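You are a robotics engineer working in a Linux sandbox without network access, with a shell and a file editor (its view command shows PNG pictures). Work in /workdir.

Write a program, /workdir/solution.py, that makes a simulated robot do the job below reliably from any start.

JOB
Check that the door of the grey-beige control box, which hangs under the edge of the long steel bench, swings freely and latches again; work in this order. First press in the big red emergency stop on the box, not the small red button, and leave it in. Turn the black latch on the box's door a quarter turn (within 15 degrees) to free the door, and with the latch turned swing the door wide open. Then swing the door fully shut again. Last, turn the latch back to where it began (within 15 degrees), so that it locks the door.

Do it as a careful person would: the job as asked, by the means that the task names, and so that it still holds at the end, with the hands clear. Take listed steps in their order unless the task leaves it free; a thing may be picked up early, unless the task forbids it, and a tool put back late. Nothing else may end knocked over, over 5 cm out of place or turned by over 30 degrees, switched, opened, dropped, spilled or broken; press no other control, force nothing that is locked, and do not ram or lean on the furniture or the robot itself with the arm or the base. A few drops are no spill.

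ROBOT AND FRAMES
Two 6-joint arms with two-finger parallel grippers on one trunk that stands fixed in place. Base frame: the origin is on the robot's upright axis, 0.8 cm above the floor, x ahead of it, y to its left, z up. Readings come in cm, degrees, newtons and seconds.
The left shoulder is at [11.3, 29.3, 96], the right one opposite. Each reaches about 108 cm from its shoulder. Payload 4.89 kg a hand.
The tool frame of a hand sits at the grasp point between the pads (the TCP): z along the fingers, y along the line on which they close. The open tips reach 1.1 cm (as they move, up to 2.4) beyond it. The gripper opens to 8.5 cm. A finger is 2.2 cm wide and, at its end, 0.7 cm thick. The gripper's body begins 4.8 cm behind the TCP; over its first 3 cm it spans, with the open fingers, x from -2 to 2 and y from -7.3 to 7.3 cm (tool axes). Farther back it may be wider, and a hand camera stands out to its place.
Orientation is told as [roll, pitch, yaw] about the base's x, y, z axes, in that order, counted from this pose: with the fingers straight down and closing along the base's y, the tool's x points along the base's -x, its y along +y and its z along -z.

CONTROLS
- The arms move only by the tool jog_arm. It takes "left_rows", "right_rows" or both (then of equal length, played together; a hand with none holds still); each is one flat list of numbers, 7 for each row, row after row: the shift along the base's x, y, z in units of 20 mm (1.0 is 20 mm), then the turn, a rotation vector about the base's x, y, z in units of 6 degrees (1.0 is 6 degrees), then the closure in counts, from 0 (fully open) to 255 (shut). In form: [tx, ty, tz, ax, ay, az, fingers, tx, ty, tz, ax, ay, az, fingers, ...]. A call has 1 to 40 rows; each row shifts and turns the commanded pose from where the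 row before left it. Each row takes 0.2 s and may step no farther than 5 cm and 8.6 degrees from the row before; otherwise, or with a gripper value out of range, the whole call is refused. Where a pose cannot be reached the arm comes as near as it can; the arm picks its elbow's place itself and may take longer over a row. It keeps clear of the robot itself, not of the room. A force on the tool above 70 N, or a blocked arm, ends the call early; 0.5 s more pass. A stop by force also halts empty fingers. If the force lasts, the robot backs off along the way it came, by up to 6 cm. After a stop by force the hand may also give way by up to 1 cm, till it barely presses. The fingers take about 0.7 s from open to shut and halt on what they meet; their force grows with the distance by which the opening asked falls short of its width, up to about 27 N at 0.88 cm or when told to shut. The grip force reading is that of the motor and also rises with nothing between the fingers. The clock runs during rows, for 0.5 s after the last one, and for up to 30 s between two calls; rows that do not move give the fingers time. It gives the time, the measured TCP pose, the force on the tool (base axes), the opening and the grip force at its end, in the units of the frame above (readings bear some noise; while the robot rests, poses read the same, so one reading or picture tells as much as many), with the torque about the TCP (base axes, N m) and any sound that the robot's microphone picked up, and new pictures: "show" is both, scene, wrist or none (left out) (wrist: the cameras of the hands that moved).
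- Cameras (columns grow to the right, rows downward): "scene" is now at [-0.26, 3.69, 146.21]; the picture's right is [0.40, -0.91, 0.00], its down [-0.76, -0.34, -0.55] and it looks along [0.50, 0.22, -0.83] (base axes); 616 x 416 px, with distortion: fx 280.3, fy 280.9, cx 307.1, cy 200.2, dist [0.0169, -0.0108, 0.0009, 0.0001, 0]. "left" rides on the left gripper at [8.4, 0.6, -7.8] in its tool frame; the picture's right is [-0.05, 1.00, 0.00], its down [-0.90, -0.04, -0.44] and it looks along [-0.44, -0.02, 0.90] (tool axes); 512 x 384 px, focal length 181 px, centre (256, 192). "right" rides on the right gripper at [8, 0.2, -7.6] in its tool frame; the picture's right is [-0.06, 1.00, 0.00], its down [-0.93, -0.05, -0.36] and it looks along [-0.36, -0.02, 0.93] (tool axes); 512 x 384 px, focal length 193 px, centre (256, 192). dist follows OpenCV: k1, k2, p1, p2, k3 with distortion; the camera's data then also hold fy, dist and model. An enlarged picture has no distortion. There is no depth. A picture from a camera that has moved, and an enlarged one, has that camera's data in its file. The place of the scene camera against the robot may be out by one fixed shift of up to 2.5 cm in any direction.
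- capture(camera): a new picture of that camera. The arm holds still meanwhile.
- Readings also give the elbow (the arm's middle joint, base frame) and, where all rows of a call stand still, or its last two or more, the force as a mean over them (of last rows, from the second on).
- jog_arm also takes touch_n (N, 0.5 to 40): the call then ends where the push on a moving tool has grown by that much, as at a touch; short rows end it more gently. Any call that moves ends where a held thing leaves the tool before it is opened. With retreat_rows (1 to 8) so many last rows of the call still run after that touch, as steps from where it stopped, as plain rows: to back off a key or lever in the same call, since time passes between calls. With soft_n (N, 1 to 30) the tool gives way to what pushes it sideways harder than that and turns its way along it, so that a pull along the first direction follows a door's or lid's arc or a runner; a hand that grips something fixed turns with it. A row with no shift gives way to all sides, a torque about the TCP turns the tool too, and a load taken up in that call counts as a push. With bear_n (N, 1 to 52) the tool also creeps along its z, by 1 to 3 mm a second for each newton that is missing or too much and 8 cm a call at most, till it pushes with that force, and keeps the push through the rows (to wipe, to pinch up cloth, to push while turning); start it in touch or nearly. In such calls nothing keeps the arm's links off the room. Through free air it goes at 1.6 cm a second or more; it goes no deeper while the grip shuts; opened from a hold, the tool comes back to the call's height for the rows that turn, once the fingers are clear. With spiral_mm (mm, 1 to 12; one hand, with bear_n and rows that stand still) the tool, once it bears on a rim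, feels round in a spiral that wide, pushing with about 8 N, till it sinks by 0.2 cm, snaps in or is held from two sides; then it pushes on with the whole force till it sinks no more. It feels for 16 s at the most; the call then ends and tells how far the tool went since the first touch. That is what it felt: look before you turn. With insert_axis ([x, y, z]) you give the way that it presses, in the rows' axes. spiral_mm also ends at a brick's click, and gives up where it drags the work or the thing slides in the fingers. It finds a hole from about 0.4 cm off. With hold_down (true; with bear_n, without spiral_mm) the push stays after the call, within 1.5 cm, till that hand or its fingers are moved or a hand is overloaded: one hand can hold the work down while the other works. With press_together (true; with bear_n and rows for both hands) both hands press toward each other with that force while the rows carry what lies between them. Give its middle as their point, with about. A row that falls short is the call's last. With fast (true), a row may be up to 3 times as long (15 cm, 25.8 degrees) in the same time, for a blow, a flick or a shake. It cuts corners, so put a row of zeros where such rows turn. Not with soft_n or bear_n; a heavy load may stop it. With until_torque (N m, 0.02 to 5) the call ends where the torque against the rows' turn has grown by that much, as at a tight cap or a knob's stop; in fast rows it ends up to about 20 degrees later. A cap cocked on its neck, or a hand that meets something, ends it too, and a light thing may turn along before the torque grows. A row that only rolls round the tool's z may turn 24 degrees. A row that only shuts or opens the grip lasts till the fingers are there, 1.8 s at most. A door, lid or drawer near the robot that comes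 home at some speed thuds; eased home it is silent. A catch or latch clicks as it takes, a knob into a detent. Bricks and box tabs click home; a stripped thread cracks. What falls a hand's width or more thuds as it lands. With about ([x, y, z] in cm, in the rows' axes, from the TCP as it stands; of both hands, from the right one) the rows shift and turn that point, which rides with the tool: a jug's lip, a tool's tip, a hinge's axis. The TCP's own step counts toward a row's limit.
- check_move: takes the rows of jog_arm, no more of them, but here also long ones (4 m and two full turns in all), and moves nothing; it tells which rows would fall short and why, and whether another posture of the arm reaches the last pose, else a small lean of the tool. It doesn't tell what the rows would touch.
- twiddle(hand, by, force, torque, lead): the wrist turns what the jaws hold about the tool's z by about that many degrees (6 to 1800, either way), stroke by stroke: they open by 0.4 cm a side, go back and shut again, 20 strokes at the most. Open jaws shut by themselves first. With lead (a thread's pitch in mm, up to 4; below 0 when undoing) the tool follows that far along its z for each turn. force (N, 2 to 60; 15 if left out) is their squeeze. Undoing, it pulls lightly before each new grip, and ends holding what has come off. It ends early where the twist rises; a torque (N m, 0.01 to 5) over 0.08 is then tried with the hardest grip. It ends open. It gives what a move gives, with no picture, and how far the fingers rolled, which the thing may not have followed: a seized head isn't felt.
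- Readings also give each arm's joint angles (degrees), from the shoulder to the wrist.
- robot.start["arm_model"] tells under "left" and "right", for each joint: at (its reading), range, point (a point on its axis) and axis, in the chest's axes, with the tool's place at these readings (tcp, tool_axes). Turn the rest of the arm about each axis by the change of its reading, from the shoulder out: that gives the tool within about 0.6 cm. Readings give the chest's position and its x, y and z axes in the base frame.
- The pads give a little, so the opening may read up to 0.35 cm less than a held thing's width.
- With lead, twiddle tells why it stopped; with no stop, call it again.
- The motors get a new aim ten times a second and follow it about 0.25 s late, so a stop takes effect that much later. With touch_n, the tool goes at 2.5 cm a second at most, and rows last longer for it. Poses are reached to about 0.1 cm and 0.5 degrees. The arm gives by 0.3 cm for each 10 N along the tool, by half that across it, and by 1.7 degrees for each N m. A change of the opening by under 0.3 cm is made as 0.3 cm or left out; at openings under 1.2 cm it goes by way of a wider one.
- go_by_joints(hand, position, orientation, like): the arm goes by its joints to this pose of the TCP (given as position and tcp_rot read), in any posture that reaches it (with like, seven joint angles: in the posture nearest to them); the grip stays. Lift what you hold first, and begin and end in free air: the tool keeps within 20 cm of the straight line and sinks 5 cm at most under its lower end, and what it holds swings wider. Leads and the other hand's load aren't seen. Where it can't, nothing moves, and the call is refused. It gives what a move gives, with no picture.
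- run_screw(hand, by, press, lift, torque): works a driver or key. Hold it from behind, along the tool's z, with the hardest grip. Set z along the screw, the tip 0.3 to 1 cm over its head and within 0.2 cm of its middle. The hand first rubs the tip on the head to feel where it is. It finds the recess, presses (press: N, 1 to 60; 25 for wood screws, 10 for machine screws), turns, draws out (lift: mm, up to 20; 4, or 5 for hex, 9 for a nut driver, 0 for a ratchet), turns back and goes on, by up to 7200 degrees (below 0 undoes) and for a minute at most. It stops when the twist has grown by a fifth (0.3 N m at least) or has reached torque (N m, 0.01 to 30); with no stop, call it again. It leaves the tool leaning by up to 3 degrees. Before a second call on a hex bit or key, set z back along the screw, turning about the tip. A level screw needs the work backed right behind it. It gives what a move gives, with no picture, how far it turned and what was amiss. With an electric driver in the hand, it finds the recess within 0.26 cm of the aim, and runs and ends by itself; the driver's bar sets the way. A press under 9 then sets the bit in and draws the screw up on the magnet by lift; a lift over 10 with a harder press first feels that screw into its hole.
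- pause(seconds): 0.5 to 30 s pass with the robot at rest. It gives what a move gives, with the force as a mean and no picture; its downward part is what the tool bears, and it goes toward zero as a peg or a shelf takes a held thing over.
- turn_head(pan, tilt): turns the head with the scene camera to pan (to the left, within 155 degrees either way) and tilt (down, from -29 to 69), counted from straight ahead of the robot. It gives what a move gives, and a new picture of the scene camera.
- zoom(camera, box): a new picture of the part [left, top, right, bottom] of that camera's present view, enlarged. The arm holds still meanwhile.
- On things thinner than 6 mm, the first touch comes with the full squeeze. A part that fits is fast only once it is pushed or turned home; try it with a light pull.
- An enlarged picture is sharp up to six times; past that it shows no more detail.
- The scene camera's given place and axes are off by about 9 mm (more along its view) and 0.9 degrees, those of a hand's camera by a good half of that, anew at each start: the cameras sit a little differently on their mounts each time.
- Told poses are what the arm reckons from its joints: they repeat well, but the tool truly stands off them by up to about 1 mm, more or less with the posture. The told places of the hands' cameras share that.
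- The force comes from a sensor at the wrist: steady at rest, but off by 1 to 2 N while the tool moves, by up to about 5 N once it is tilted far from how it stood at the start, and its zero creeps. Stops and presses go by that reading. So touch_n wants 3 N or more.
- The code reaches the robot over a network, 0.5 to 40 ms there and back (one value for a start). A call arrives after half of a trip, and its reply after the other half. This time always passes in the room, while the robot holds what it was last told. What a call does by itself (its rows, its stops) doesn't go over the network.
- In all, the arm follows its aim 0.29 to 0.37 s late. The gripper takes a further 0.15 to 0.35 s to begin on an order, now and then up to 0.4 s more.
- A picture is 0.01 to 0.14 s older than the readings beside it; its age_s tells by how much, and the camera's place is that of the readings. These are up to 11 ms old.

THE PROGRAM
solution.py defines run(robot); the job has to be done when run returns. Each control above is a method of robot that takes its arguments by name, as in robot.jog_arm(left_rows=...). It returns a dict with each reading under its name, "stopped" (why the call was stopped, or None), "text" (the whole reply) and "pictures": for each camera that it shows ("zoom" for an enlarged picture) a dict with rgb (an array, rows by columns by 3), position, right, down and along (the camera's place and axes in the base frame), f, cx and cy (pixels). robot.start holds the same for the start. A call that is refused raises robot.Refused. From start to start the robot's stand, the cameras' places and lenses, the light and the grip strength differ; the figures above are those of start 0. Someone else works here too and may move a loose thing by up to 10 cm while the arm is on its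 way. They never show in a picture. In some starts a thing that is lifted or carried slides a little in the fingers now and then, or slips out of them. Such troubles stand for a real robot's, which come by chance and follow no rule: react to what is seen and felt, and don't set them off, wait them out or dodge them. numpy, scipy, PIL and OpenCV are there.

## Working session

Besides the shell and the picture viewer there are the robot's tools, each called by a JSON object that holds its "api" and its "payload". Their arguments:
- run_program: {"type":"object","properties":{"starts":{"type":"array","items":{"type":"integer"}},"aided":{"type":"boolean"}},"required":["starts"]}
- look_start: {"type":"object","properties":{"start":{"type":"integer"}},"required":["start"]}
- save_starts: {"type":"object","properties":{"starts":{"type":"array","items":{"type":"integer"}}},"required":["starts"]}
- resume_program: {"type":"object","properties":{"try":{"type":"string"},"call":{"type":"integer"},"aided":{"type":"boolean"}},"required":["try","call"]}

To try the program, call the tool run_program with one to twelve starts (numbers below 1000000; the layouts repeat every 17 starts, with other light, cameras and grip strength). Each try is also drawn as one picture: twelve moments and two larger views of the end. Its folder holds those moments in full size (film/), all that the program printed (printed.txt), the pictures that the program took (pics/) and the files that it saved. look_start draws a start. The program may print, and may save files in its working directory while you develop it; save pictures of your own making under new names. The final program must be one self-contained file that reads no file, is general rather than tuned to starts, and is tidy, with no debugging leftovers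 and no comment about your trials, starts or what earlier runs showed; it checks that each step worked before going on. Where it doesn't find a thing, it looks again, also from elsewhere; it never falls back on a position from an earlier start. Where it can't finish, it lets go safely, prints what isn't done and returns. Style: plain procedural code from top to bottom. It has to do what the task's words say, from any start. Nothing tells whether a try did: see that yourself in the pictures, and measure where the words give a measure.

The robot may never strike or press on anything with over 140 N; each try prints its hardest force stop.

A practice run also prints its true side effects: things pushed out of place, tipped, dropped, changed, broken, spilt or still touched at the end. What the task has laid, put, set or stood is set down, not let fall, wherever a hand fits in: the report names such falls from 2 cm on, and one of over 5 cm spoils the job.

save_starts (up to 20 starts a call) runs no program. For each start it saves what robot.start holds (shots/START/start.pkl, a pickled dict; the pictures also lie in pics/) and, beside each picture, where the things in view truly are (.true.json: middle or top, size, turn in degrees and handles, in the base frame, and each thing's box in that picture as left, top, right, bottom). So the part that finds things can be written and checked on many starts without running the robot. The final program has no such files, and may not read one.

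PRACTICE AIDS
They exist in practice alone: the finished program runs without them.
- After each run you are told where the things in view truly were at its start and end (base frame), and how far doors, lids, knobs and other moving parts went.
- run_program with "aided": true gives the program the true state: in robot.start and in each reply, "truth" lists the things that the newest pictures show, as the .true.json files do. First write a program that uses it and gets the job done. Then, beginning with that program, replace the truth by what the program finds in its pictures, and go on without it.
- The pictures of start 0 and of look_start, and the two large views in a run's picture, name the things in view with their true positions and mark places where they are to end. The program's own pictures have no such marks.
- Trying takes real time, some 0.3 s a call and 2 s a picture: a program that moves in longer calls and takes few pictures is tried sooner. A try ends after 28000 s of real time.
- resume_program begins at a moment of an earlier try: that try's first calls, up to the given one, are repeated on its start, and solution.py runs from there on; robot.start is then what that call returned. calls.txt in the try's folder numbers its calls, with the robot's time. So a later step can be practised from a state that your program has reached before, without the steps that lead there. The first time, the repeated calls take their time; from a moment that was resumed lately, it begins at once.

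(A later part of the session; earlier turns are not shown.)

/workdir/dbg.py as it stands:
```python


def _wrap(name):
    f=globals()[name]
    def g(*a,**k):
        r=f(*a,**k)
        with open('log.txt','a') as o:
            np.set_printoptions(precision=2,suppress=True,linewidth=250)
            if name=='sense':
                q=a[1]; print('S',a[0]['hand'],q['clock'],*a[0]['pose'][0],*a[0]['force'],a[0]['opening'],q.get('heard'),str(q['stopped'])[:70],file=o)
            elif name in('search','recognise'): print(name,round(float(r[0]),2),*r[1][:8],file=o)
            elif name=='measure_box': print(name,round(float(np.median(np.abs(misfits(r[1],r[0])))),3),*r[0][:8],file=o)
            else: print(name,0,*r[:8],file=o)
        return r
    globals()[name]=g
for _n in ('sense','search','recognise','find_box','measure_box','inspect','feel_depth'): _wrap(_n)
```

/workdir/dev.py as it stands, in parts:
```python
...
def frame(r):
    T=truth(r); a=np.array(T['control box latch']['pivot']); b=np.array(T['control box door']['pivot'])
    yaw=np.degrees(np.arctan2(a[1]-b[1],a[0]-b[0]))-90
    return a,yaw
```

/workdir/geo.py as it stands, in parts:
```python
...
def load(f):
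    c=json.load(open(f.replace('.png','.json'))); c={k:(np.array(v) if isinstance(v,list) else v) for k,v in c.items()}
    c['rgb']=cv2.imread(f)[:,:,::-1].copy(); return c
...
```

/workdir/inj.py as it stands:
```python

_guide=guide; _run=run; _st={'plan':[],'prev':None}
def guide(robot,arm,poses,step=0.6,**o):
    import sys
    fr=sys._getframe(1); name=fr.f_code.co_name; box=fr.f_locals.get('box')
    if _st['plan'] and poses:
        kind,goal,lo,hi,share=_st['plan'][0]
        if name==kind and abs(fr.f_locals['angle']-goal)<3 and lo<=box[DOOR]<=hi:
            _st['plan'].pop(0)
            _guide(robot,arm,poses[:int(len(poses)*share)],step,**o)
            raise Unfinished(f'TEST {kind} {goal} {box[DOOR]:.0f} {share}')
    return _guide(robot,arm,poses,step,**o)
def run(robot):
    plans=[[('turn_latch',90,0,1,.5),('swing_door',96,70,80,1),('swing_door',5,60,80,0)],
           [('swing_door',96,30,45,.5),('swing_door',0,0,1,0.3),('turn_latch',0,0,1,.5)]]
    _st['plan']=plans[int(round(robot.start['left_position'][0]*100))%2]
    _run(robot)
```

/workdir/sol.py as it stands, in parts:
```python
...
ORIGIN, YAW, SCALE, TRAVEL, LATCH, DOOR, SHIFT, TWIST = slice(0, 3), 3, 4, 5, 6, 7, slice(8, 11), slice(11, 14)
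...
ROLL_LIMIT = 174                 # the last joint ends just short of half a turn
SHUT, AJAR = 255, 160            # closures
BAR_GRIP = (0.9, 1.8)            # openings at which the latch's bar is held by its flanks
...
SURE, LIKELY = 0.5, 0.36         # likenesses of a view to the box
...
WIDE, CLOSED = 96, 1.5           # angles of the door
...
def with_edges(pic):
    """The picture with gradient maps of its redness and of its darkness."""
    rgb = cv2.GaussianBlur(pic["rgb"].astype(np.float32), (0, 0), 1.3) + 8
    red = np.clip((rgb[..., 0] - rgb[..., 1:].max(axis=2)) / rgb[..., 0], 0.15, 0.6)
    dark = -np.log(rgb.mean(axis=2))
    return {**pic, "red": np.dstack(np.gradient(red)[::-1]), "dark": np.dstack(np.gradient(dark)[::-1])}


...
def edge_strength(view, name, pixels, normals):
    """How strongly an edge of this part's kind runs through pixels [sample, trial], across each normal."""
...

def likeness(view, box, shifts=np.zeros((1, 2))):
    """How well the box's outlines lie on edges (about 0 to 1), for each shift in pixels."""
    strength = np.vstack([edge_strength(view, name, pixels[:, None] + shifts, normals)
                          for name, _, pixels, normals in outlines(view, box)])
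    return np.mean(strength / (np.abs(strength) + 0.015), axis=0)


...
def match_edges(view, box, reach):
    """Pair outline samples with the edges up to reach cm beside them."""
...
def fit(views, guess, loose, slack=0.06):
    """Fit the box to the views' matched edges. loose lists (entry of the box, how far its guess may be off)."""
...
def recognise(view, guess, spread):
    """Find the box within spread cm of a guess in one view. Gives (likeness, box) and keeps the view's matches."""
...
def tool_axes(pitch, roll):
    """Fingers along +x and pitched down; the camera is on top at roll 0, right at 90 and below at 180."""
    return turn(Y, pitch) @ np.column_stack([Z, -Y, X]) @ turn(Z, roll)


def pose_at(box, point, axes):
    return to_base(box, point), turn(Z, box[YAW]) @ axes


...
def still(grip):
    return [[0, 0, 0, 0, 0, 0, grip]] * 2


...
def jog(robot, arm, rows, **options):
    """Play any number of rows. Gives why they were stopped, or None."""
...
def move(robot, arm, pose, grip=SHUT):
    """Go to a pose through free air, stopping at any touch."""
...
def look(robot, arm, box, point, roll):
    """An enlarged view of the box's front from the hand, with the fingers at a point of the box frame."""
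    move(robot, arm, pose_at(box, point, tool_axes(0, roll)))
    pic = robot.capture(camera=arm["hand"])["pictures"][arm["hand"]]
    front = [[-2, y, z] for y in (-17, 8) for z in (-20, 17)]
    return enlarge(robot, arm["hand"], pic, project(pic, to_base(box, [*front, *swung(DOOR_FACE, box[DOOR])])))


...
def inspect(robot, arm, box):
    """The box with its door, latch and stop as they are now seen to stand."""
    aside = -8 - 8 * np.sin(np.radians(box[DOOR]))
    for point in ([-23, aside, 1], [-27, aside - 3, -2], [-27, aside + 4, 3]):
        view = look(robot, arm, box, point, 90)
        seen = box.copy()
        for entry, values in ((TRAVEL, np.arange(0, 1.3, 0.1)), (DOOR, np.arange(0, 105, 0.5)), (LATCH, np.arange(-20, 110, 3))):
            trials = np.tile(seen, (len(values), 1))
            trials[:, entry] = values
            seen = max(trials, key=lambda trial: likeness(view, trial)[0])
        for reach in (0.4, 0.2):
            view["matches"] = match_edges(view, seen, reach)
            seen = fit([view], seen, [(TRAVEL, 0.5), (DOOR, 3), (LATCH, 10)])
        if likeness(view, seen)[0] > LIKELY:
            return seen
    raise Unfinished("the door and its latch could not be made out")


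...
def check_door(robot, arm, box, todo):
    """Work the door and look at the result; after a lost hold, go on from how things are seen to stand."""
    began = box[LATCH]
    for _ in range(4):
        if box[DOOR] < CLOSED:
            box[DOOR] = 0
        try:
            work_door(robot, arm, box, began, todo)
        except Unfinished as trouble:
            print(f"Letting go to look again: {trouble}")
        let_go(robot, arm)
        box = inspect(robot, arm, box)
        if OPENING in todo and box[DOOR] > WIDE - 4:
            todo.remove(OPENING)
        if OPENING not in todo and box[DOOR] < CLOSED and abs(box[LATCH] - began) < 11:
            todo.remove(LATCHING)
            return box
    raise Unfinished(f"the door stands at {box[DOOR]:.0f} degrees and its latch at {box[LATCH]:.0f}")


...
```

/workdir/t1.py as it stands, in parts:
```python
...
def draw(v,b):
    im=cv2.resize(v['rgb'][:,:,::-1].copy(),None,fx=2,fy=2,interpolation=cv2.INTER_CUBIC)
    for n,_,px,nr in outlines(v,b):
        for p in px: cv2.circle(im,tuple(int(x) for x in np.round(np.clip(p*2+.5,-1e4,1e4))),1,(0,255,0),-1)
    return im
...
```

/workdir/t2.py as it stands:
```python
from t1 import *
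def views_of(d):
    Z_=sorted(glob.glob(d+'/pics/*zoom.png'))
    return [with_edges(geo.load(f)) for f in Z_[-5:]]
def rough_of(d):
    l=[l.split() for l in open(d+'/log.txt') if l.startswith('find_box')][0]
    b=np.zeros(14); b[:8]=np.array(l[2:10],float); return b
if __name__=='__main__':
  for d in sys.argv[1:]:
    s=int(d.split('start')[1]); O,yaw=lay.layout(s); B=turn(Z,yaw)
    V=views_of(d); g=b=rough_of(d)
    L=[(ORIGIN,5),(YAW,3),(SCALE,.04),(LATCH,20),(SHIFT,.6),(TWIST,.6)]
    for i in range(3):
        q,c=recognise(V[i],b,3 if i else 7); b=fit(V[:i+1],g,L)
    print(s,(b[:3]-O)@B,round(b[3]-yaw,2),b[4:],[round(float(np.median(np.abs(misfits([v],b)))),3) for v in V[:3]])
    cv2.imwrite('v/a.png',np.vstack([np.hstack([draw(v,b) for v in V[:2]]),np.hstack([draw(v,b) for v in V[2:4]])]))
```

```bash
cd /workdir && for s in 0 9 14 16; do echo == $s; grep inspect runs/011_start$s/log.txt | awk '{printf "%.2f %.1f %.1f | ",$8,$9,$10}'; echo; done; awk '/feel_depth/{f=1} f' runs/011_start16/log.txt | cut -c1-120 | sed -n 7,40p; ls runs/011_start16/pics/*zoom.png
```

```text
== 0
0.93 1.0 0.1 | 0.84 46.2 0.4 | 0.88 89.6 77.7 | 0.90 90.9 95.0 | 0.86 7.0 0.3 | 
== 9
0.93 1.0 0.1 | 0.84 89.3 28.5 | 0.90 89.5 5.2 | 0.91 45.9 0.1 | 0.94 7.4 0.0 | 
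== 14
0.82 0.2 0.1 | 0.84 44.9 0.1 | 0.86 87.5 76.4 | 0.85 84.6 94.6 | 0.89 6.9 0.3 | 
== 16
1.07 0.2 -0.2 | 1.15 42.3 28.2 | 1.14 80.7 20.1 | 1.11 88.8 4.5 | 1.13 46.0 -0.3 | 
S left 175.8 78.69 7.01 51.78 -0.6 1.5 -1.6 1.32 None None
S left 178.9 74.77 5.77 51.79 2.6 1.1 -3.2 1.28 None None
S left 181.0 72.86 4.62 51.81 3.7 1.5 -1.9 1.28 None None
S left 183.2 72.83 4.59 51.81 0.7 -1.4 -2.2 3.16 None None
S left 186.6 66.83 3.93 51.84 0.3 -0.9 -3.4 3.16 None None
S left 192.6 59.22 -5.59 52.8 -0.4 -0.6 -3.0 0.0 None None
inspect 0 82.5204205937979 6.862985307500687 51.84694246988818 -1.3535983846157469 0.9877763992302842 1.1501376385236177
S left 195.7 59.24 -5.5 52.81 0.6 -1.0 -2.3 3.2 None None
S left 202.1 68.82 3.48 53.77 -0.1 -1.1 -2.1 3.2 None None
S left 205.0 73.03 4.34 52.48 0.4 -0.3 -1.5 3.2 None None
S left 206.5 73.02 4.33 52.48 -0.2 -0.1 -1.8 0.0 None None
S left 207.6 73.02 4.34 52.48 -0.7 0.0 -1.8 0.0 None None
S left 209.1 73.02 4.33 52.48 -0.1 0.1 -1.8 3.2 None None
S left 212.6 67.35 3.35 54.22 0.3 0.2 -2.3 3.2 None None
S left 218.1 59.28 -4.33 52.84 0.1 -1.2 -2.2 0.0 None None
inspect 0 82.5204205937979 6.862985307500687 51.84694246988818 -1.3535983846157469 0.9877763992302842 1.1366556794425815
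S left 219.8 59.25 -4.42 52.83 0.1 -1.2 -2.4 3.2 None None
S left 226.9 70.38 5.42 52.14 -0.2 -1.2 -3.0 3.2 None None
S left 229.6 74.47 5.51 51.98 0.1 -1.0 -3.0 3.2 None None
S left 232.2 74.47 5.55 51.9 -0.5 -0.5 -3.0 1.28 None None
S left 233.3 74.47 5.56 51.9 -0.3 -0.5 -2.8 1.28 None None
S left 235.0 74.48 5.55 51.8 0.1 -1.4 -3.0 1.28 None None
S left 238.1 71.16 3.04 51.79 3.0 2.0 -2.4 1.32 None None
S left 241.2 68.55 -0.53 51.82 -0.3 1.9 -1.9 1.32 None None
S left 244.3 67.15 -4.8 51.8 -2.5 1.9 -2.0 1.32 None None
S left 247.4 67.18 -9.28 51.81 -1.3 0.2 -1.7 1.32 None None
S left 250.9 67.02 -4.22 51.84 -9.5 -3.7 -2.1 1.28 None None
S left 254.4 68.96 0.94 51.81 -13.3 2.4 -2.2 1.28 None None
S left 257.9 72.71 4.82 51.83 -10.3 5.4 -2.1 1.28 None None
S left 261.4 77.52 6.94 51.83 -5.6 5.7 -2.8 1.28 None None
S left 262.5 77.52 6.94 51.83 -5.1 6.0 -3.2 1.28 None None
S left 265.8 77.53 6.93 51.73 0.0 -1.8 -2.8 3.16 None None
S left 269.2 71.61 6.81 51.9 0.1 -1.2 -3.4 3.16 None None
S left 276.1 59.35 -0.55 52.88 0.4 -0.5 -3.4 0.0 None None
runs/011_start16/pics/010_zoom.png
runs/011_start16/pics/018_zoom.png
runs/011_start16/pics/021_zoom.png
runs/011_start16/pics/026_zoom.png
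runs/011_start16/pics/037_zoom.png
runs/011_start16/pics/059_zoom.png
runs/011_start16/pics/071_zoom.png
runs/011_start16/pics/095_zoom.png
runs/011_start16/pics/114_zoom.png
```

```bash
cd /workdir && cat > t4.py <<'E'
from t2 import *
def rebuild(d):
    L=[l.split() for l in open(d+'/log.txt')]
    n=sum(l[0]=='inspect' for l in L)
    F=sorted(glob.glob(d+'/pics/*zoom.png'))
    V=[with_edges(geo.load(f)) for f in F[-n-3:]]
    g=b=rough_of(d)
    for i in range(3):
        recognise(V[i],b,3 if i else 7); b=fit(V[:i+1],g,[(ORIGIN,5),(YAW,3),(SCALE,.015),(LATCH,20),(SHIFT,.6),(TWIST,.6)])
    first=b.copy()
    b[:8]=np.array([l for l in L if l[0]=='feel_depth'][0][2:10],float)
    for v in V[:3]: v['matches'].pop('stop')
    b=fit(V[:3],b,[(SHIFT,2)])
    return first,b,V[:3],V[3:]
if __name__=='__main__':
    _,b,_,V=rebuild('runs/011_start16')
    print(b)
    ims=[]
    for v,door in ((V[1],28.2),(V[2],20.1)):
        b[DOOR]=door; sc=[]
        for a in range(-20,110,4):
            b[LATCH]=a; sc.append(likeness(v,b)[0])
        print(np.array(sc))
        b[LATCH]=89; ims.append(draw(v,b))
    cv2.imwrite('v/a.png',np.hstack(ims))
E
python3 t4.py
```

```text
[82.52  6.86 51.85 -1.35  0.99  1.07  0.22 -0.19 -0.26  0.28  1.08 -0.4  -0.29 -0.04]
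[0.47 0.47 0.47 0.46 0.46 0.45 0.45 0.45 0.46 0.46 0.45 0.46 0.47 0.47 0.48 0.49 0.51 0.51 0.52 0.5  0.51 0.51 0.52 0.5  0.49 0.47 0.45 0.44 0.45 0.46 0.47 0.48 0.49]
[0.51 0.51 0.52 0.53 0.52 0.52 0.49 0.5  0.5  0.5  0.5  0.51 0.51 0.5  0.5  0.5  0.52 0.52 0.54 0.55 0.55 0.54 0.55 0.57 0.56 0.57 0.55 0.5  0.51 0.54 0.54 0.53 0.51]
```

View /workdir/v/a.png

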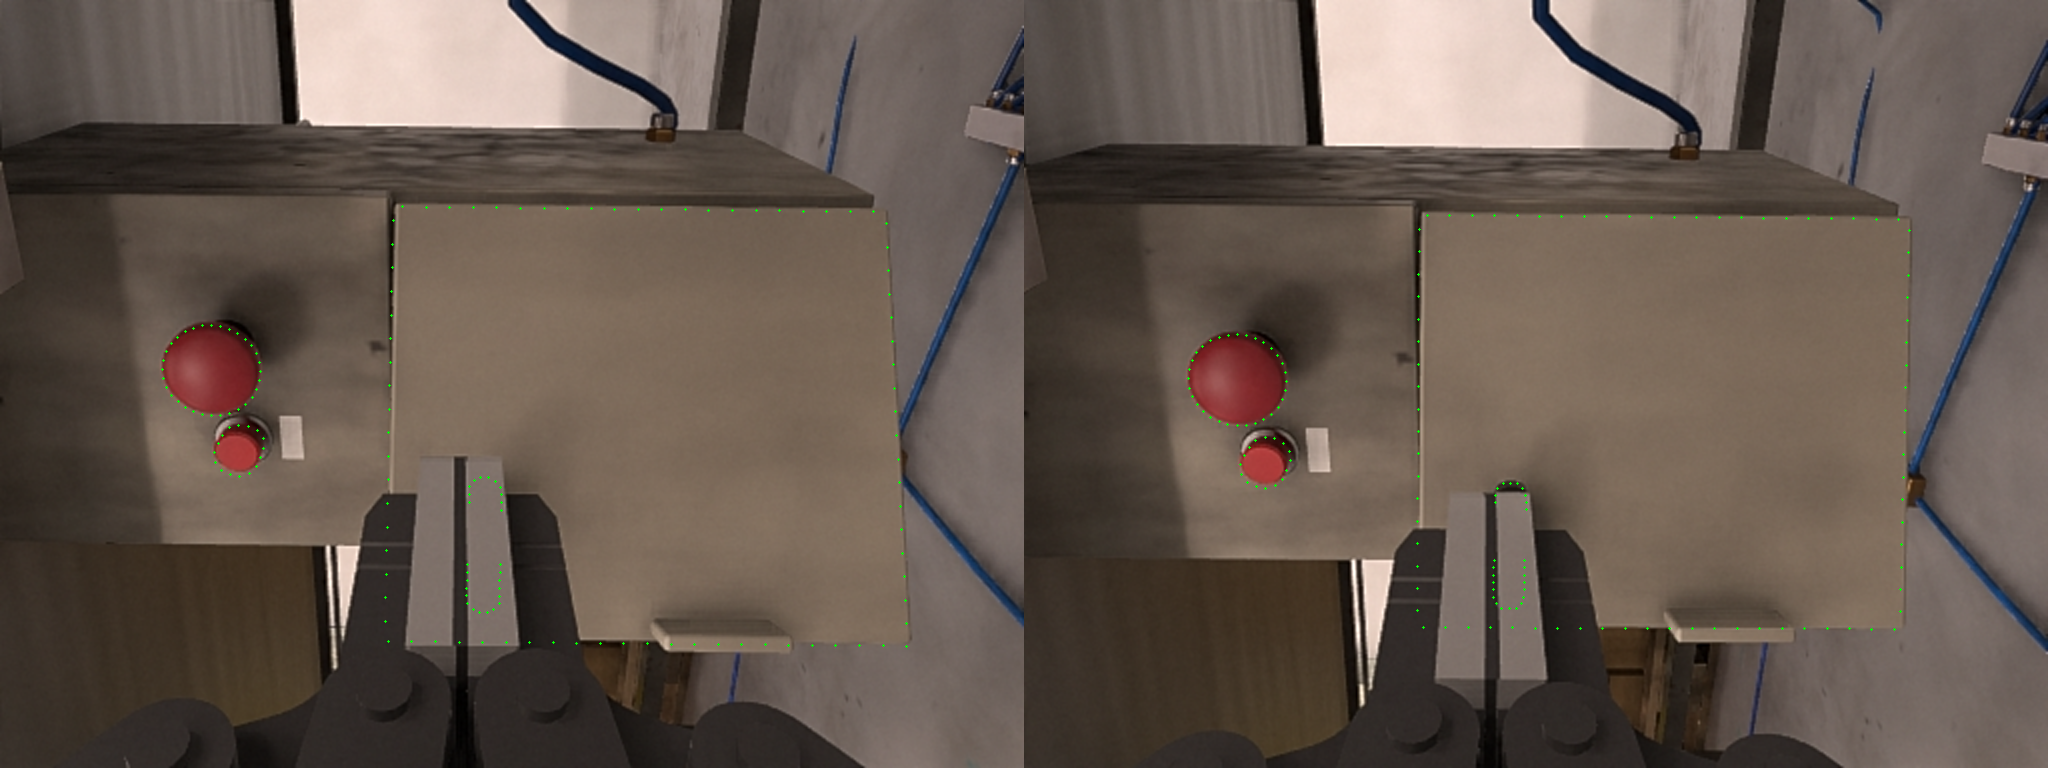

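```bash
cd /workdir && python3 - <<'E'
s=open('sol.py').read()
s=s.replace('''SHUT, AJAR = 255, 160            # closures''','''SHUT, AJAR, OPEN = 255, 160, 0   # closures''')
s=s.replace('''def likeness(view, box, shifts=np.zeros((1, 2))):
    """How well the box's outlines lie on edges (about 0 to 1), for each shift in pixels."""
    strength = np.vstack([edge_strength(view, name, pixels[:, None] + shifts, normals)
                          for name, _, pixels, normals in outlines(view, box)])
    return np.mean(strength / (np.abs(strength) + 0.015), axis=0)
''','''def likeness(view, box, shifts=np.zeros((1, 2)), part=None):
    """How well the outlines of the box, or of one part, lie on edges (about 0 to 1), for each shift in pixels."""
    strength = np.vstack([edge_strength(view, name, pixels[:, None] + shifts, normals)
                          for name, _, pixels, normals in outlines(view, box) if part in (None, name)] or [0.0])
    return np.mean(strength / (np.abs(strength) + 0.015), axis=0)
''')
s=s.replace('''    """An enlarged view of the box's front from the hand, with the fingers at a point of the box frame."""
    move(robot, arm, pose_at(box, point, tool_axes(0, roll)))
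''','''    """An enlarged view of the box's front from a point of the box frame, with the fingers opened out of the way."""
    move(robot, arm, pose_at(box, point, tool_axes(0, roll)))
    jog(robot, arm, still(OPEN))
''')
s=s.replace('''        if likeness(view, seen)[0] > LIKELY:
''','''        if all(likeness(view, seen, part=part)[0] > LIKELY for part in ("door", "bar")):
''')
open('sol.py','w').write(s)
E
cat > t5.py <<'E'
from t4 import *
ims=[]
for d in sorted(sum([glob.glob('runs/%s_*'%a) for a in sys.argv[1:]],[])):
    first,b,_,V=rebuild(d)
    L=[l.split() for l in open(d+'/log.txt') if l.startswith('inspect')]
    for i,(v,l) in enumerate(zip(V,L)):
        c=(b if i else first).copy(); c[5:8]=np.array(l[7:10],float)
        print(d[5:],c[5:8],np.array([likeness(v,c,part=p)[0] for p in (None,'stop','door','bar')]))
        if c[DOOR]>3: ims.append(cv2.resize(draw(v,c),None,fx=.62,fy=.62,interpolation=cv2.INTER_AREA))
while len(ims)%3: ims.append(0*ims[0])
if ims: cv2.imwrite('v/a.png',np.vstack([np.hstack(ims[i:i+3]) for i in range(0,len(ims),3)]))
E
python3 t5.py 011
```

```text
011_start0 [0.93 0.97 0.14] [0.8  0.86 0.72 0.92]
011_start0 [ 0.84 46.23  0.37] [0.81 0.87 0.75 0.92]
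011_start0 [ 0.88 89.6  77.74] [0.56 0.84 0.43 0.53]
011_start0 [ 0.9  90.91 95.  ] [0.61 0.84 0.57 0.39]
011_start0 [0.86 6.96 0.34] [0.8  0.87 0.72 0.92]
011_start14 [0.82 0.2  0.13] [0.81 0.87 0.73 0.9 ]
011_start14 [ 0.84 44.89  0.07] [0.8  0.87 0.73 0.9 ]
011_start14 [ 0.86 87.51 76.38] [0.62 0.85 0.47 0.73]
011_start14 [ 0.85 84.57 94.61] [0.52 0.84 0.51 0.01]
011_start14 [0.89 6.93 0.34] [0.81 0.87 0.74 0.9 ]
011_start16 [ 1.07  0.22 -0.19] [0.77 0.87 0.64 0.92]
011_start16 [ 1.15 42.31 28.18] [ 0.51  0.85  0.53 -0.08]
011_start16 [ 1.14 80.7  20.1 ] [ 0.57  0.86  0.61 -0.02]
011_start16 [ 1.11 88.83  4.46] [0.75 0.87 0.65 0.88]
011_start16 [ 1.13 46.   -0.25] [0.78 0.87 0.68 0.92]
011_start9 [0.93 0.97 0.07] [0.79 0.86 0.7  0.9 ]
011_start9 [ 0.84 89.27 28.47] [0.71 0.85 0.68 0.53]
011_start9 [ 0.9  89.52  5.22] [0.83 0.87 0.79 0.87]
011_start9 [ 0.91 45.85  0.11] [0.81 0.86 0.73 0.9 ]
011_start9 [0.94 7.4  0.03] [0.8  0.87 0.72 0.91]
```

View /workdir/v/a.png

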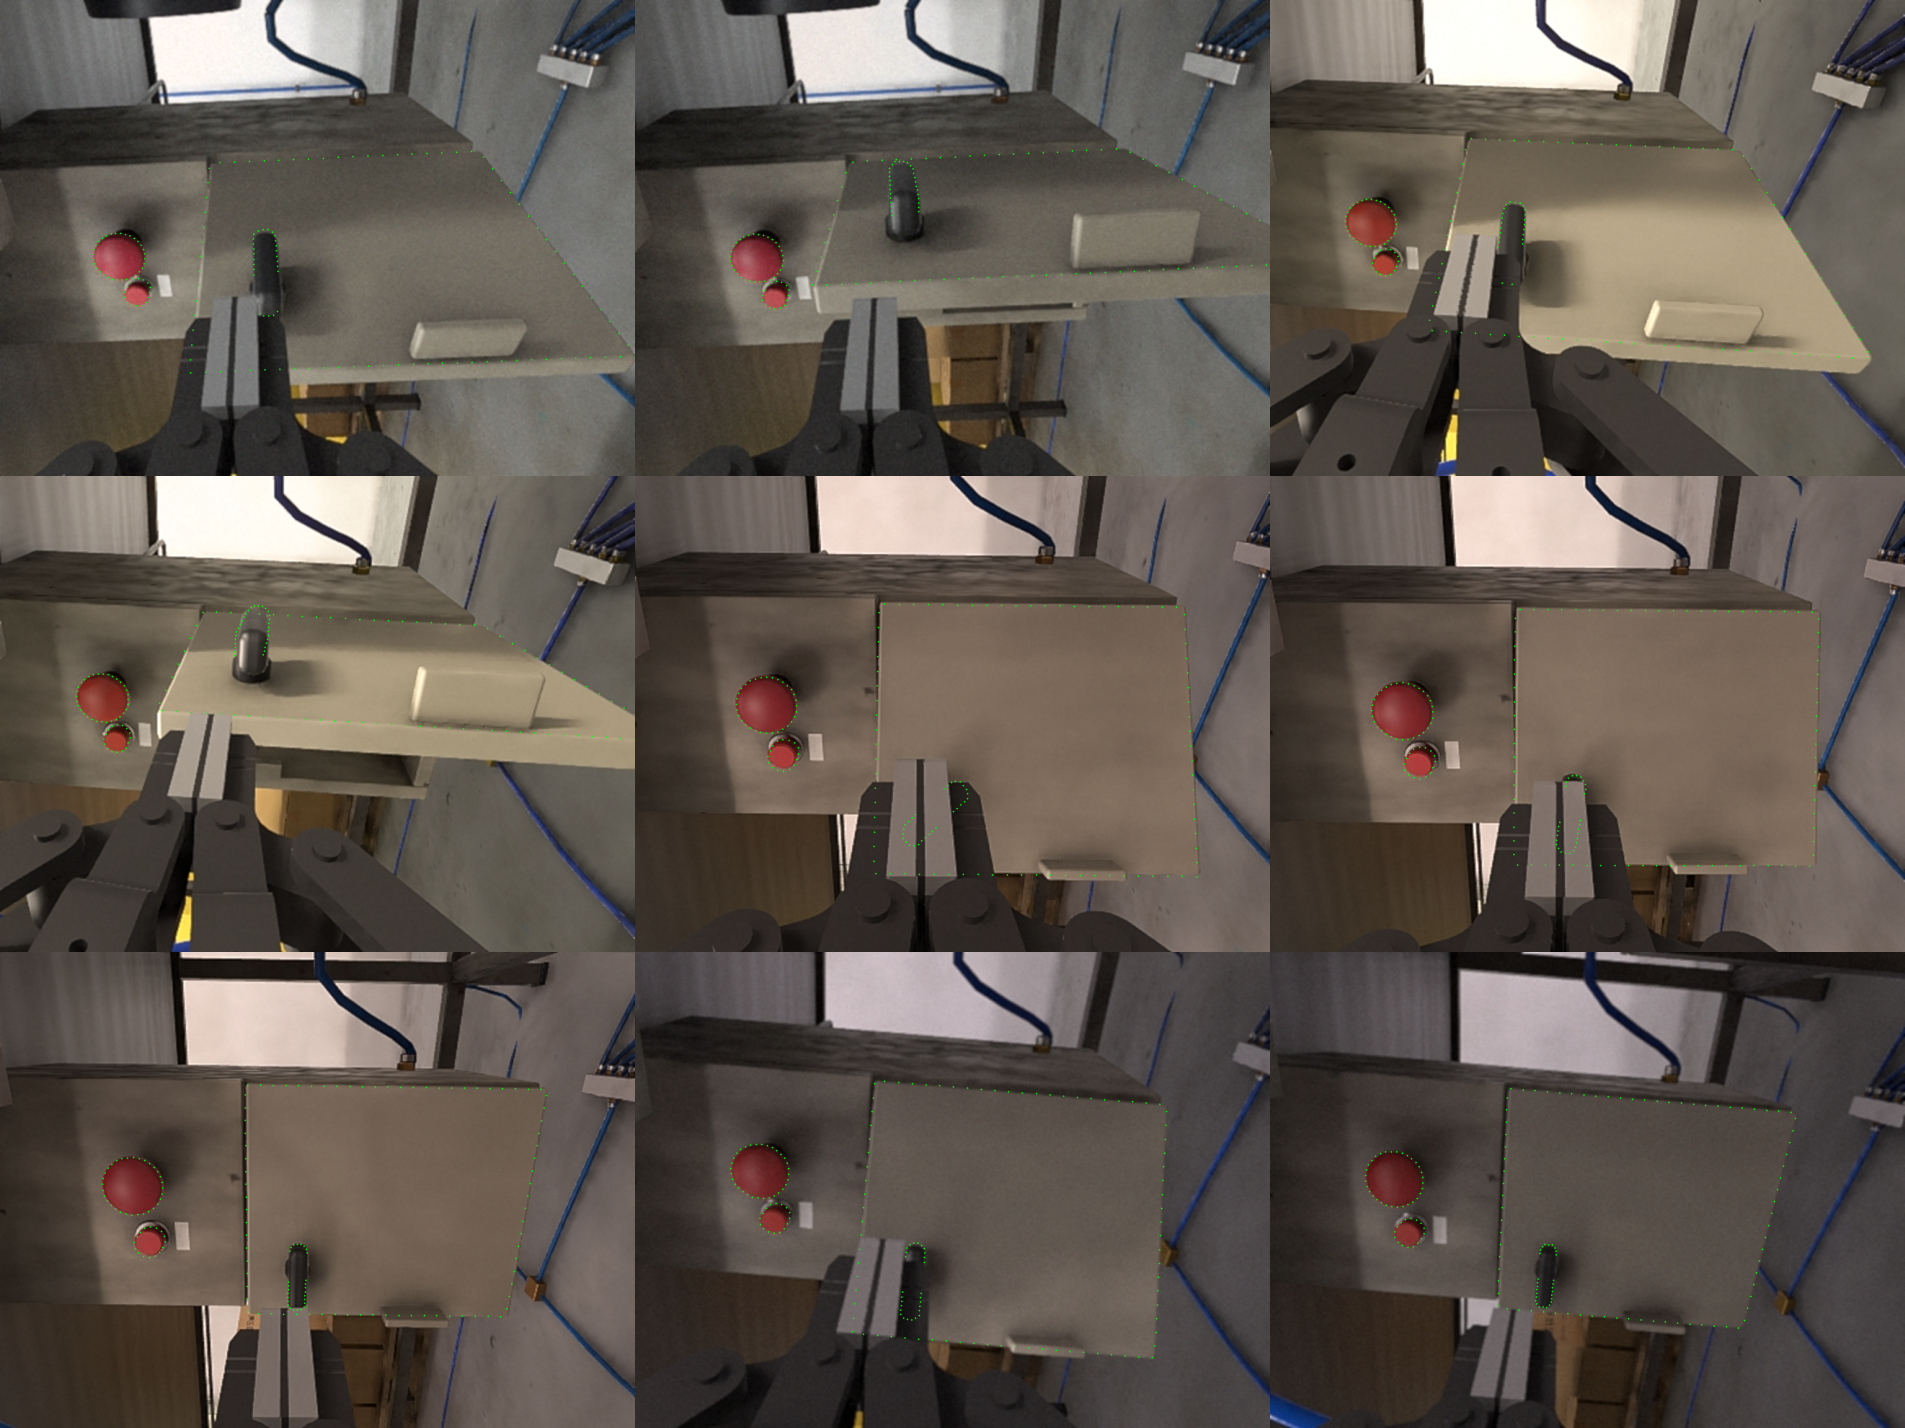

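```bash
cd /workdir && python3 - <<'E'
s=open('sol.py').read()
s=s.replace("aside = -8 - 8 * np.sin(np.radians(box[DOOR]))","aside = -20 + 12 * np.cos(np.radians(box[DOOR]))")
s=s.replace("    for _ in range(4):\n        if box[DOOR] < CLOSED","    for _ in range(6):\n        if box[DOOR] < CLOSED")
open('sol.py','w').write(s)
E
cat sol.py dbg.py inj.py > solution.py
```

```text
(no output)
```

{"api": "run_program", "payload": {"starts": [16,14,7,20]}}

```text
start 16: the program ran to its end; ended at 341 s after 101 calls; force stops 0; side effects: none; picture: runs/012_start16/film.png
truly, at the start (base frame, cm): line control box emergency stop middle [79.4, 0.8, 62.6], slid to 0.0 (shut 0.0, open 0.9); control box latch middle [81.7, 7.2, 51.8], turned to 0.0 degrees (shut 0.0, open 90.0); control box door middle [83.1, 2.8, 45.5], turned to 0.0 degrees (shut 0.0, open 100.0); carton blank middle [79.5, -31.9, 79.9], turned -88.0 degrees; carton blank middle [79.5, -32.8, 80.2], turned -87.0 degrees; carton blank middle [82.7, -16.8, 80.3], turned -168.0 degrees; carton blank middle [82.7, -16.5, 80.1], turned -171.0 degrees; carton blank middle [82.6, -16.2, 79.9], turned -174.0 degrees; carton blank middle [82.6, -15.9, 79.7], turned -177.0 degrees; carton blank middle [90.8, -29.3, 79.8], turned -165.0 degrees; carton blank middle [91.0, -29.8, 80.0], turned -170.0 degrees; tape measure middle [84.7, 35.3, 81.3], turned -113.0 degrees; carton blank middle [87.7, -48.3, 79.7], turned -170.0 degrees; carton blank middle [88.1, -48.6, 79.6], turned -170.0 degrees; drive shaft middle [76.4, -41.1, 59.5], turned to 0.0 degrees (shut 0.0, open 360.0); cardboard pad middle [85.0, 5.1, 79.8], turned 179.0 degrees
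truly, at the end (base frame, cm): line control box emergency stop middle [80.3, 0.8, 62.6], slid to 0.9 (shut 0.0, open 0.9); control box latch middle [81.7, 7.2, 51.8], turned to 6.6 degrees (shut 0.0, open 90.0); control box door middle [83.1, 2.8, 45.5], turned to 0.0 degrees (shut 0.0, open 100.0); line drive button middle [81.6, 5.2, 62.3], slid to -0.0 (shut 0.0, open 0.4); cardboard pad middle [85.0, 5.1, 79.8], turned 179.0 degrees; carton blank middle [82.6, -15.9, 79.7], turned -177.0 degrees; carton blank middle [82.6, -16.2, 79.9], turned -174.0 degrees; carton blank middle [82.7, -16.5, 80.1], turned -171.0 degrees; carton blank middle [82.7, -16.8, 80.3], turned -168.0 degrees; drive shaft middle [76.4, -41.1, 59.5], turned to 0.0 degrees (shut 0.0, open 360.0)
truly, parts that move: line control box emergency stop slides from 0 (shut) to 9 (open) mm: 0 at the start, 0 to 9 on the way, 9 at the end; control box latch turns from 0 (shut) to 90 (open) degrees: 0 at the start, 0 to 89.8 on the way, 6.6 at the end; control box door turns from 0 (shut) to 100 (open) degrees: 0 at the start, 0 to 95.3 on the way, 0 at the end; drive shaft turns from 0 (shut) to 360 (open) degrees: 0 at the start, 0 to 0 on the way, 0 at the end; line drive button slides from 0 (shut) to 4 (open) mm: -0 at the start, -0 to -0 on the way, -0 at the end; line control box isolator switch turns from 0 (shut) to 90 (open) degrees: 90 at the start, 90 to 90 on the way, 90 at the end
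Letting go to look again: TEST swing_door 96 38 0.5
Letting go to look again: TEST swing_door 0 0 0.3
Letting go to look again: TEST turn_latch 0 0 0.5
Done: stop in by 1.0 cm, door at 0.0 degrees, latch at 6.9.

start 14: the program ran to its end; ended at 266 s after 84 calls; force stops 0; side effects: none; picture: runs/012_start14/film.png
truly, at the start (base frame, cm): line control box emergency stop middle [71.2, -4.8, 62.2], slid to 0.0 (shut 0.0, open 0.9); control box latch middle [73.0, 1.7, 51.4], turned to 0.0 degrees (shut 0.0, open 90.0); control box door middle [74.7, -2.5, 45.2], turned to 0.0 degrees (shut 0.0, open 100.0); snapped rubber band middle [63.1, 15.7, 79.4]; carton blank middle [73.6, -37.4, 79.5], turned -83.0 degrees; carton blank middle [73.7, -38.3, 79.8], turned -83.0 degrees; carton blank middle [75.7, -22.1, 79.9], turned -164.0 degrees; carton blank middle [75.7, -21.9, 79.7], turned -167.0 degrees; carton blank middle [75.6, -21.6, 79.5], turned -170.0 degrees; carton blank middle [75.6, -21.3, 79.3], turned -173.0 degrees; snapped rubber band middle [76.8, 15.0, 79.3]; tape measure middle [69.0, 33.2, 80.9], turned 146.0 degrees; card scrap middle [64.4, 40.5, 79.2], turned 6.0 degrees; carton blank middle [89.0, -35.0, 79.3], turned -134.0 degrees; carton blank middle [89.4, -35.2, 79.5], turned -139.0 degrees; carton blank middle [81.7, -53.5, 79.4], turned -164.0 degrees
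truly, at the end (base frame, cm): line control box emergency stop middle [72.1, -4.8, 62.2], slid to 0.9 (shut 0.0, open 0.9); control box latch middle [62.0, -13.6, 51.3], turned to 89.6 degrees (shut 0.0, open 90.0); control box door middle [66.0, -11.6, 45.2], turned to 94.7 degrees (shut 0.0, open 100.0); line drive button middle [73.0, -0.2, 61.9], slid to -0.0 (shut 0.0, open 0.4); carton blank middle [75.6, -21.3, 79.3], turned -173.0 degrees; carton blank middle [75.6, -21.6, 79.5], turned -170.0 degrees; snapped rubber band middle [63.1, 15.7, 79.4]; carton blank middle [75.7, -21.9, 79.7], turned -167.0 degrees; carton blank middle [75.7, -22.1, 79.9], turned -164.0 degrees; card scrap middle [64.4, 40.5, 79.2], turned 6.0 degrees
truly, parts that move: line control box emergency stop slides from 0 (shut) to 9 (open) mm: 0 at the start, 0 to 9 on the way, 9 at the end; control box latch turns from 0 (shut) to 90 (open) degrees: 0 at the start, 0 to 89.8 on the way, 89.6 at the end; control box door turns from 0 (shut) to 100 (open) degrees: 0 at the start, 0 to 94.7 on the way, 94.7 at the end; drive shaft turns from 0 (shut) to 360 (open) degrees: 0 at the start, 0 to 0 on the way, 0 at the end; line drive button slides from 0 (shut) to 4 (open) mm: -0 at the start, -0 to -0 on the way, -0 at the end
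Letting go to look again: TEST turn_latch 90 0 0.5
Letting go to look again: TEST swing_door 96 77 1
Letting go to look again: TEST swing_door 5 73 0
Stopped: the door and its latch could not be made out. Not done: shutting and latching the door.

start 7: the program ran to its end; ended at 336 s after 102 calls; force stops 0; side effects: none; picture: runs/012_start7/film.png
truly, at the start (base frame, cm): line control box emergency stop middle [72.8, 0.9, 62.4], slid to 0.0 (shut 0.0, open 0.9); control box latch middle [75.3, 7.2, 51.7], turned to 0.0 degrees (shut 0.0, open 90.0); control box door middle [76.6, 2.8, 45.4], turned to 0.0 degrees (shut 0.0, open 100.0); snapped rubber band middle [67.0, 22.2, 79.6]; carton blank middle [71.8, -31.7, 79.8], turned -90.0 degrees; carton blank middle [71.8, -32.6, 80.0], turned -89.0 degrees; carton blank middle [75.5, -16.8, 80.1], turned -170.0 degrees; carton blank middle [75.5, -16.5, 80.0], turned -173.0 degrees; carton blank middle [75.5, -16.2, 79.8], turned -176.0 degrees; carton blank middle [75.5, -15.9, 79.6], turned -179.0 degrees; snapped rubber band middle [80.6, 20.1, 79.5]; tape measure middle [76.1, 39.3, 81.2], turned -155.0 degrees; carton blank middle [85.2, -30.1, 79.6], turned -173.0 degrees; carton blank middle [85.4, -30.6, 79.8], turned -177.0 degrees; cardboard pad middle [78.6, 5.1, 79.6], turned 177.0 degrees; carton blank middle [76.2, -49.2, 79.6], turned -163.0 degrees
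truly, at the end (base frame, cm): line control box emergency stop middle [73.7, 0.9, 62.4], slid to 0.9 (shut 0.0, open 0.9); control box latch middle [75.3, 7.2, 51.6], turned to 6.3 degrees (shut 0.0, open 90.0); control box door middle [76.6, 2.8, 45.4], turned to 0.0 degrees (shut 0.0, open 100.0); line drive button middle [75.2, 5.3, 62.1], slid to -0.0 (shut 0.0, open 0.4); inner plug middle [64.6, -74.7, 80.3], turned 125.0 degrees; cardboard pad middle [78.6, 5.1, 79.6], turned 177.0 degrees; carton blank middle [75.5, -15.9, 79.6], turned -179.0 degrees; carton blank middle [75.5, -16.2, 79.8], turned -176.0 degrees; carton blank middle [75.5, -16.5, 80.0], turned -173.0 degrees; carton blank middle [75.5, -16.8, 80.1], turned -170.0 degrees; drive shaft middle [68.4, -40.9, 59.4], turned to 0.0 degrees (shut 0.0, open 360.0)
truly, parts that move: line control box emergency stop slides from 0 (shut) to 9 (open) mm: 0 at the start, 0 to 9 on the way, 9 at the end; control box latch turns from 0 (shut) to 90 (open) degrees: 0 at the start, 0 to 89.8 on the way, 6.3 at the end; control box door turns from 0 (shut) to 100 (open) degrees: 0 at the start, 0 to 94.8 on the way, 0 at the end; collar press air knob turns from 0 (shut) to 120 (open) degrees: 0 at the start, 0 to 0 on the way, 0 at the end; carton flap turns from -30 (shut) to 175 (open) degrees: -22.2 at the start, -22.2 to -22.2 on the way, -22.2 at the end; line drive button slides from 0 (shut) to 4 (open) mm: -0 at the start, -0 to -0 on the way, -0 at the end; line control box isolator switch turns from 0 (shut) to 90 (open) degrees: 90 at the start, 90 to 90 on the way, 90 at the end; drive shaft turns from 0 (shut) to 360 (open) degrees: 0 at the start, 0 to 0 on the way, 0 at the end
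Letting go to look again: TEST swing_door 96 38 0.5
Letting go to look again: TEST swing_door 0 0 0.3
Letting go to look again: TEST turn_latch 0 0 0.5
Done: stop in by 1.0 cm, door at -0.2 degrees, latch at 6.6.

start 20: the program ran to its end; ended at 326 s after 108 calls; force stops 0; side effects: none; picture: runs/012_start20/film.png
truly, at the start (base frame, cm): line control box emergency stop middle [70.9, 18.0, 63.7], slid to 0.0 (shut 0.0, open 0.9); control box latch middle [73.2, 24.4, 53.0], turned to 0.0 degrees (shut 0.0, open 90.0); control box door middle [74.6, 20.1, 46.7], turned to 0.0 degrees (shut 0.0, open 100.0); carton blank middle [74.3, 0.4, 81.4], turned -168.0 degrees; carton blank middle [74.3, 0.7, 81.3], turned -171.0 degrees; carton blank middle [74.3, 1.0, 81.1], turned -174.0 degrees; carton blank middle [74.3, 1.3, 80.9], turned -177.0 degrees; tape measure middle [74.9, 46.7, 82.5], turned -121.0 degrees; carton blank middle [71.3, -14.7, 81.0], turned -87.0 degrees; carton blank middle [71.3, -15.6, 81.3], turned -87.0 degrees; snapped rubber band middle [77.9, 37.4, 80.8]; carton blank middle [81.8, -14.7, 81.1], turned -177.0 degrees; cardboard pad middle [76.5, 22.4, 80.9], turned 179.0 degrees; line drive button middle [73.1, 22.5, 63.4], slid to -0.0 (shut 0.0, open 0.4); drive shaft middle [68.2, -23.9, 60.7], turned to 0.0 degrees (shut 0.0, open 360.0); carton blank middle [78.3, -31.3, 80.9], turned -168.0 degrees
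truly, at the end (base frame, cm): line control box emergency stop middle [71.8, 18.0, 63.7], slid to 0.9 (shut 0.0, open 0.9); control box latch middle [73.2, 24.4, 52.9], turned to 7.0 degrees (shut 0.0, open 90.0); control box door middle [74.6, 20.1, 46.7], turned to 0.0 degrees (shut 0.0, open 100.0); line drive button middle [73.1, 22.5, 63.4], slid to -0.0 (shut 0.0, open 0.4); inner plug middle [64.6, -54.9, 81.7], turned 179.0 degrees; snapped rubber band middle [64.2, 39.0, 80.9]; cardboard pad middle [76.5, 22.4, 80.9], turned 179.0 degrees; carton blank middle [74.3, 1.3, 80.9], turned -177.0 degrees; carton blank middle [74.3, 1.0, 81.1], turned -174.0 degrees; carton blank middle [74.3, 0.7, 81.3], turned -171.0 degrees; carton blank middle [74.3, 0.4, 81.4], turned -168.0 degrees; drive shaft middle [68.2, -23.9, 60.7], turned to 0.0 degrees (shut 0.0, open 360.0)
truly, parts that move: line control box emergency stop slides from 0 (shut) to 9 (open) mm: 0 at the start, 0 to 9 on the way, 9 at the end; control box latch turns from 0 (shut) to 90 (open) degrees: 0 at the start, 0 to 89.8 on the way, 7 at the end; control box door turns from 0 (shut) to 100 (open) degrees: 0 at the start, 0 to 94.3 on the way, 0 at the end; line drive button slides from 0 (shut) to 4 (open) mm: -0 at the start, -0 to -0 on the way, -0 at the end; drive shaft turns from 0 (shut) to 360 (open) degrees: 0 at the start, 0 to 0 on the way, 0 at the end
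Letting go to look again: TEST turn_latch 90 0 0.5
Letting go to look again: TEST swing_door 96 77 1
Letting go to look again: TEST swing_door 5 73 0
Done: stop in by 0.9 cm, door at 0.2 degrees, latch at 7.6.
```

```bash
cd /workdir && cat > t6.py <<'E'
from t2 import *
def rebuild(d,n):
    L=[l.split() for l in open(d+'/log.txt')]
    F=sorted(glob.glob(d+'/pics/*zoom.png'))
    V=[with_edges(geo.load(f)) for f in F[-n-3:]]
    g=b=rough_of(d)
    for i in range(3):
        recognise(V[i],b,3 if i else 7); b=fit(V[:i+1],g,[(ORIGIN,5),(YAW,3),(SCALE,.015),(LATCH,20),(SHIFT,.6),(TWIST,.6)])
    b[:8]=np.array([l for l in L if l[0]=='feel_depth'][0][2:10],float)
    for v in V[:3]: v['matches'].pop('stop')
    return fit(V[:3],b,[(SHIFT,2)]),V[3:]
def insp(view,box):
        seen = box.copy()
        for entry, values in ((TRAVEL, np.arange(0, 1.3, 0.1)), (DOOR, np.arange(0, 105, 0.5)), (LATCH, np.arange(-20, 110, 3))):
            trials = np.tile(seen, (len(values), 1))
            trials[:, entry] = values
            seen = max(trials, key=lambda trial: likeness(view, trial)[0])
        for reach in (0.4, 0.2):
            view["matches"] = match_edges(view, seen, reach)
            seen = fit([view], seen, [(TRAVEL, 0.5), (DOOR, 3), (LATCH, 10)])
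        return seen
if __name__=='__main__':
  ims=[]
  for d in ('runs/012_start14','runs/012_start20'):
    C=open(d+'/calls.txt').read().split('go_by_joints')[1]; n=C.count('zoom')-3
    b,V=rebuild(d,n)
    for v in V[2:]:
        b[LATCH]=90; c=insp(v,b)
        print(d,c[5:8],np.array([likeness(v,c,part=p)[0] for p in (None,'stop','door','bar')]))
        if c[DOOR]>3: ims.append(cv2.resize(draw(v,c),None,fx=.62,fy=.62,interpolation=cv2.INTER_AREA))
  while len(ims)%3: ims.append(0*ims[0])
  cv2.imwrite('v/a.png',np.vstack([np.hstack(ims[i:i+3]) for i in range(0,len(ims),3)]))
E
python3 t6.py
```

```text
runs/012_start14 [ 0.77 89.44 76.05] [0.57 0.83 0.47 0.52]
runs/012_start14 [ 0.8  85.43 94.78] [0.51 0.83 0.53 0.04]
runs/012_start14 [ 0.85 96.12 94.88] [0.56 0.83 0.6  0.12]
runs/012_start14 [ 0.74 76.92 90.24] [0.54 0.85 0.56 0.07]
runs/012_start20 [ 0.99 88.04 77.68] [0.55 0.83 0.39 0.58]
runs/012_start20 [ 1.01 91.83 95.25] [0.55 0.84 0.51 0.22]
runs/012_start20 [ 0.91 86.73 95.08] [0.57 0.82 0.51 0.42]
runs/012_start20 [0.89 7.59 0.17] [0.8  0.86 0.71 0.91]
```

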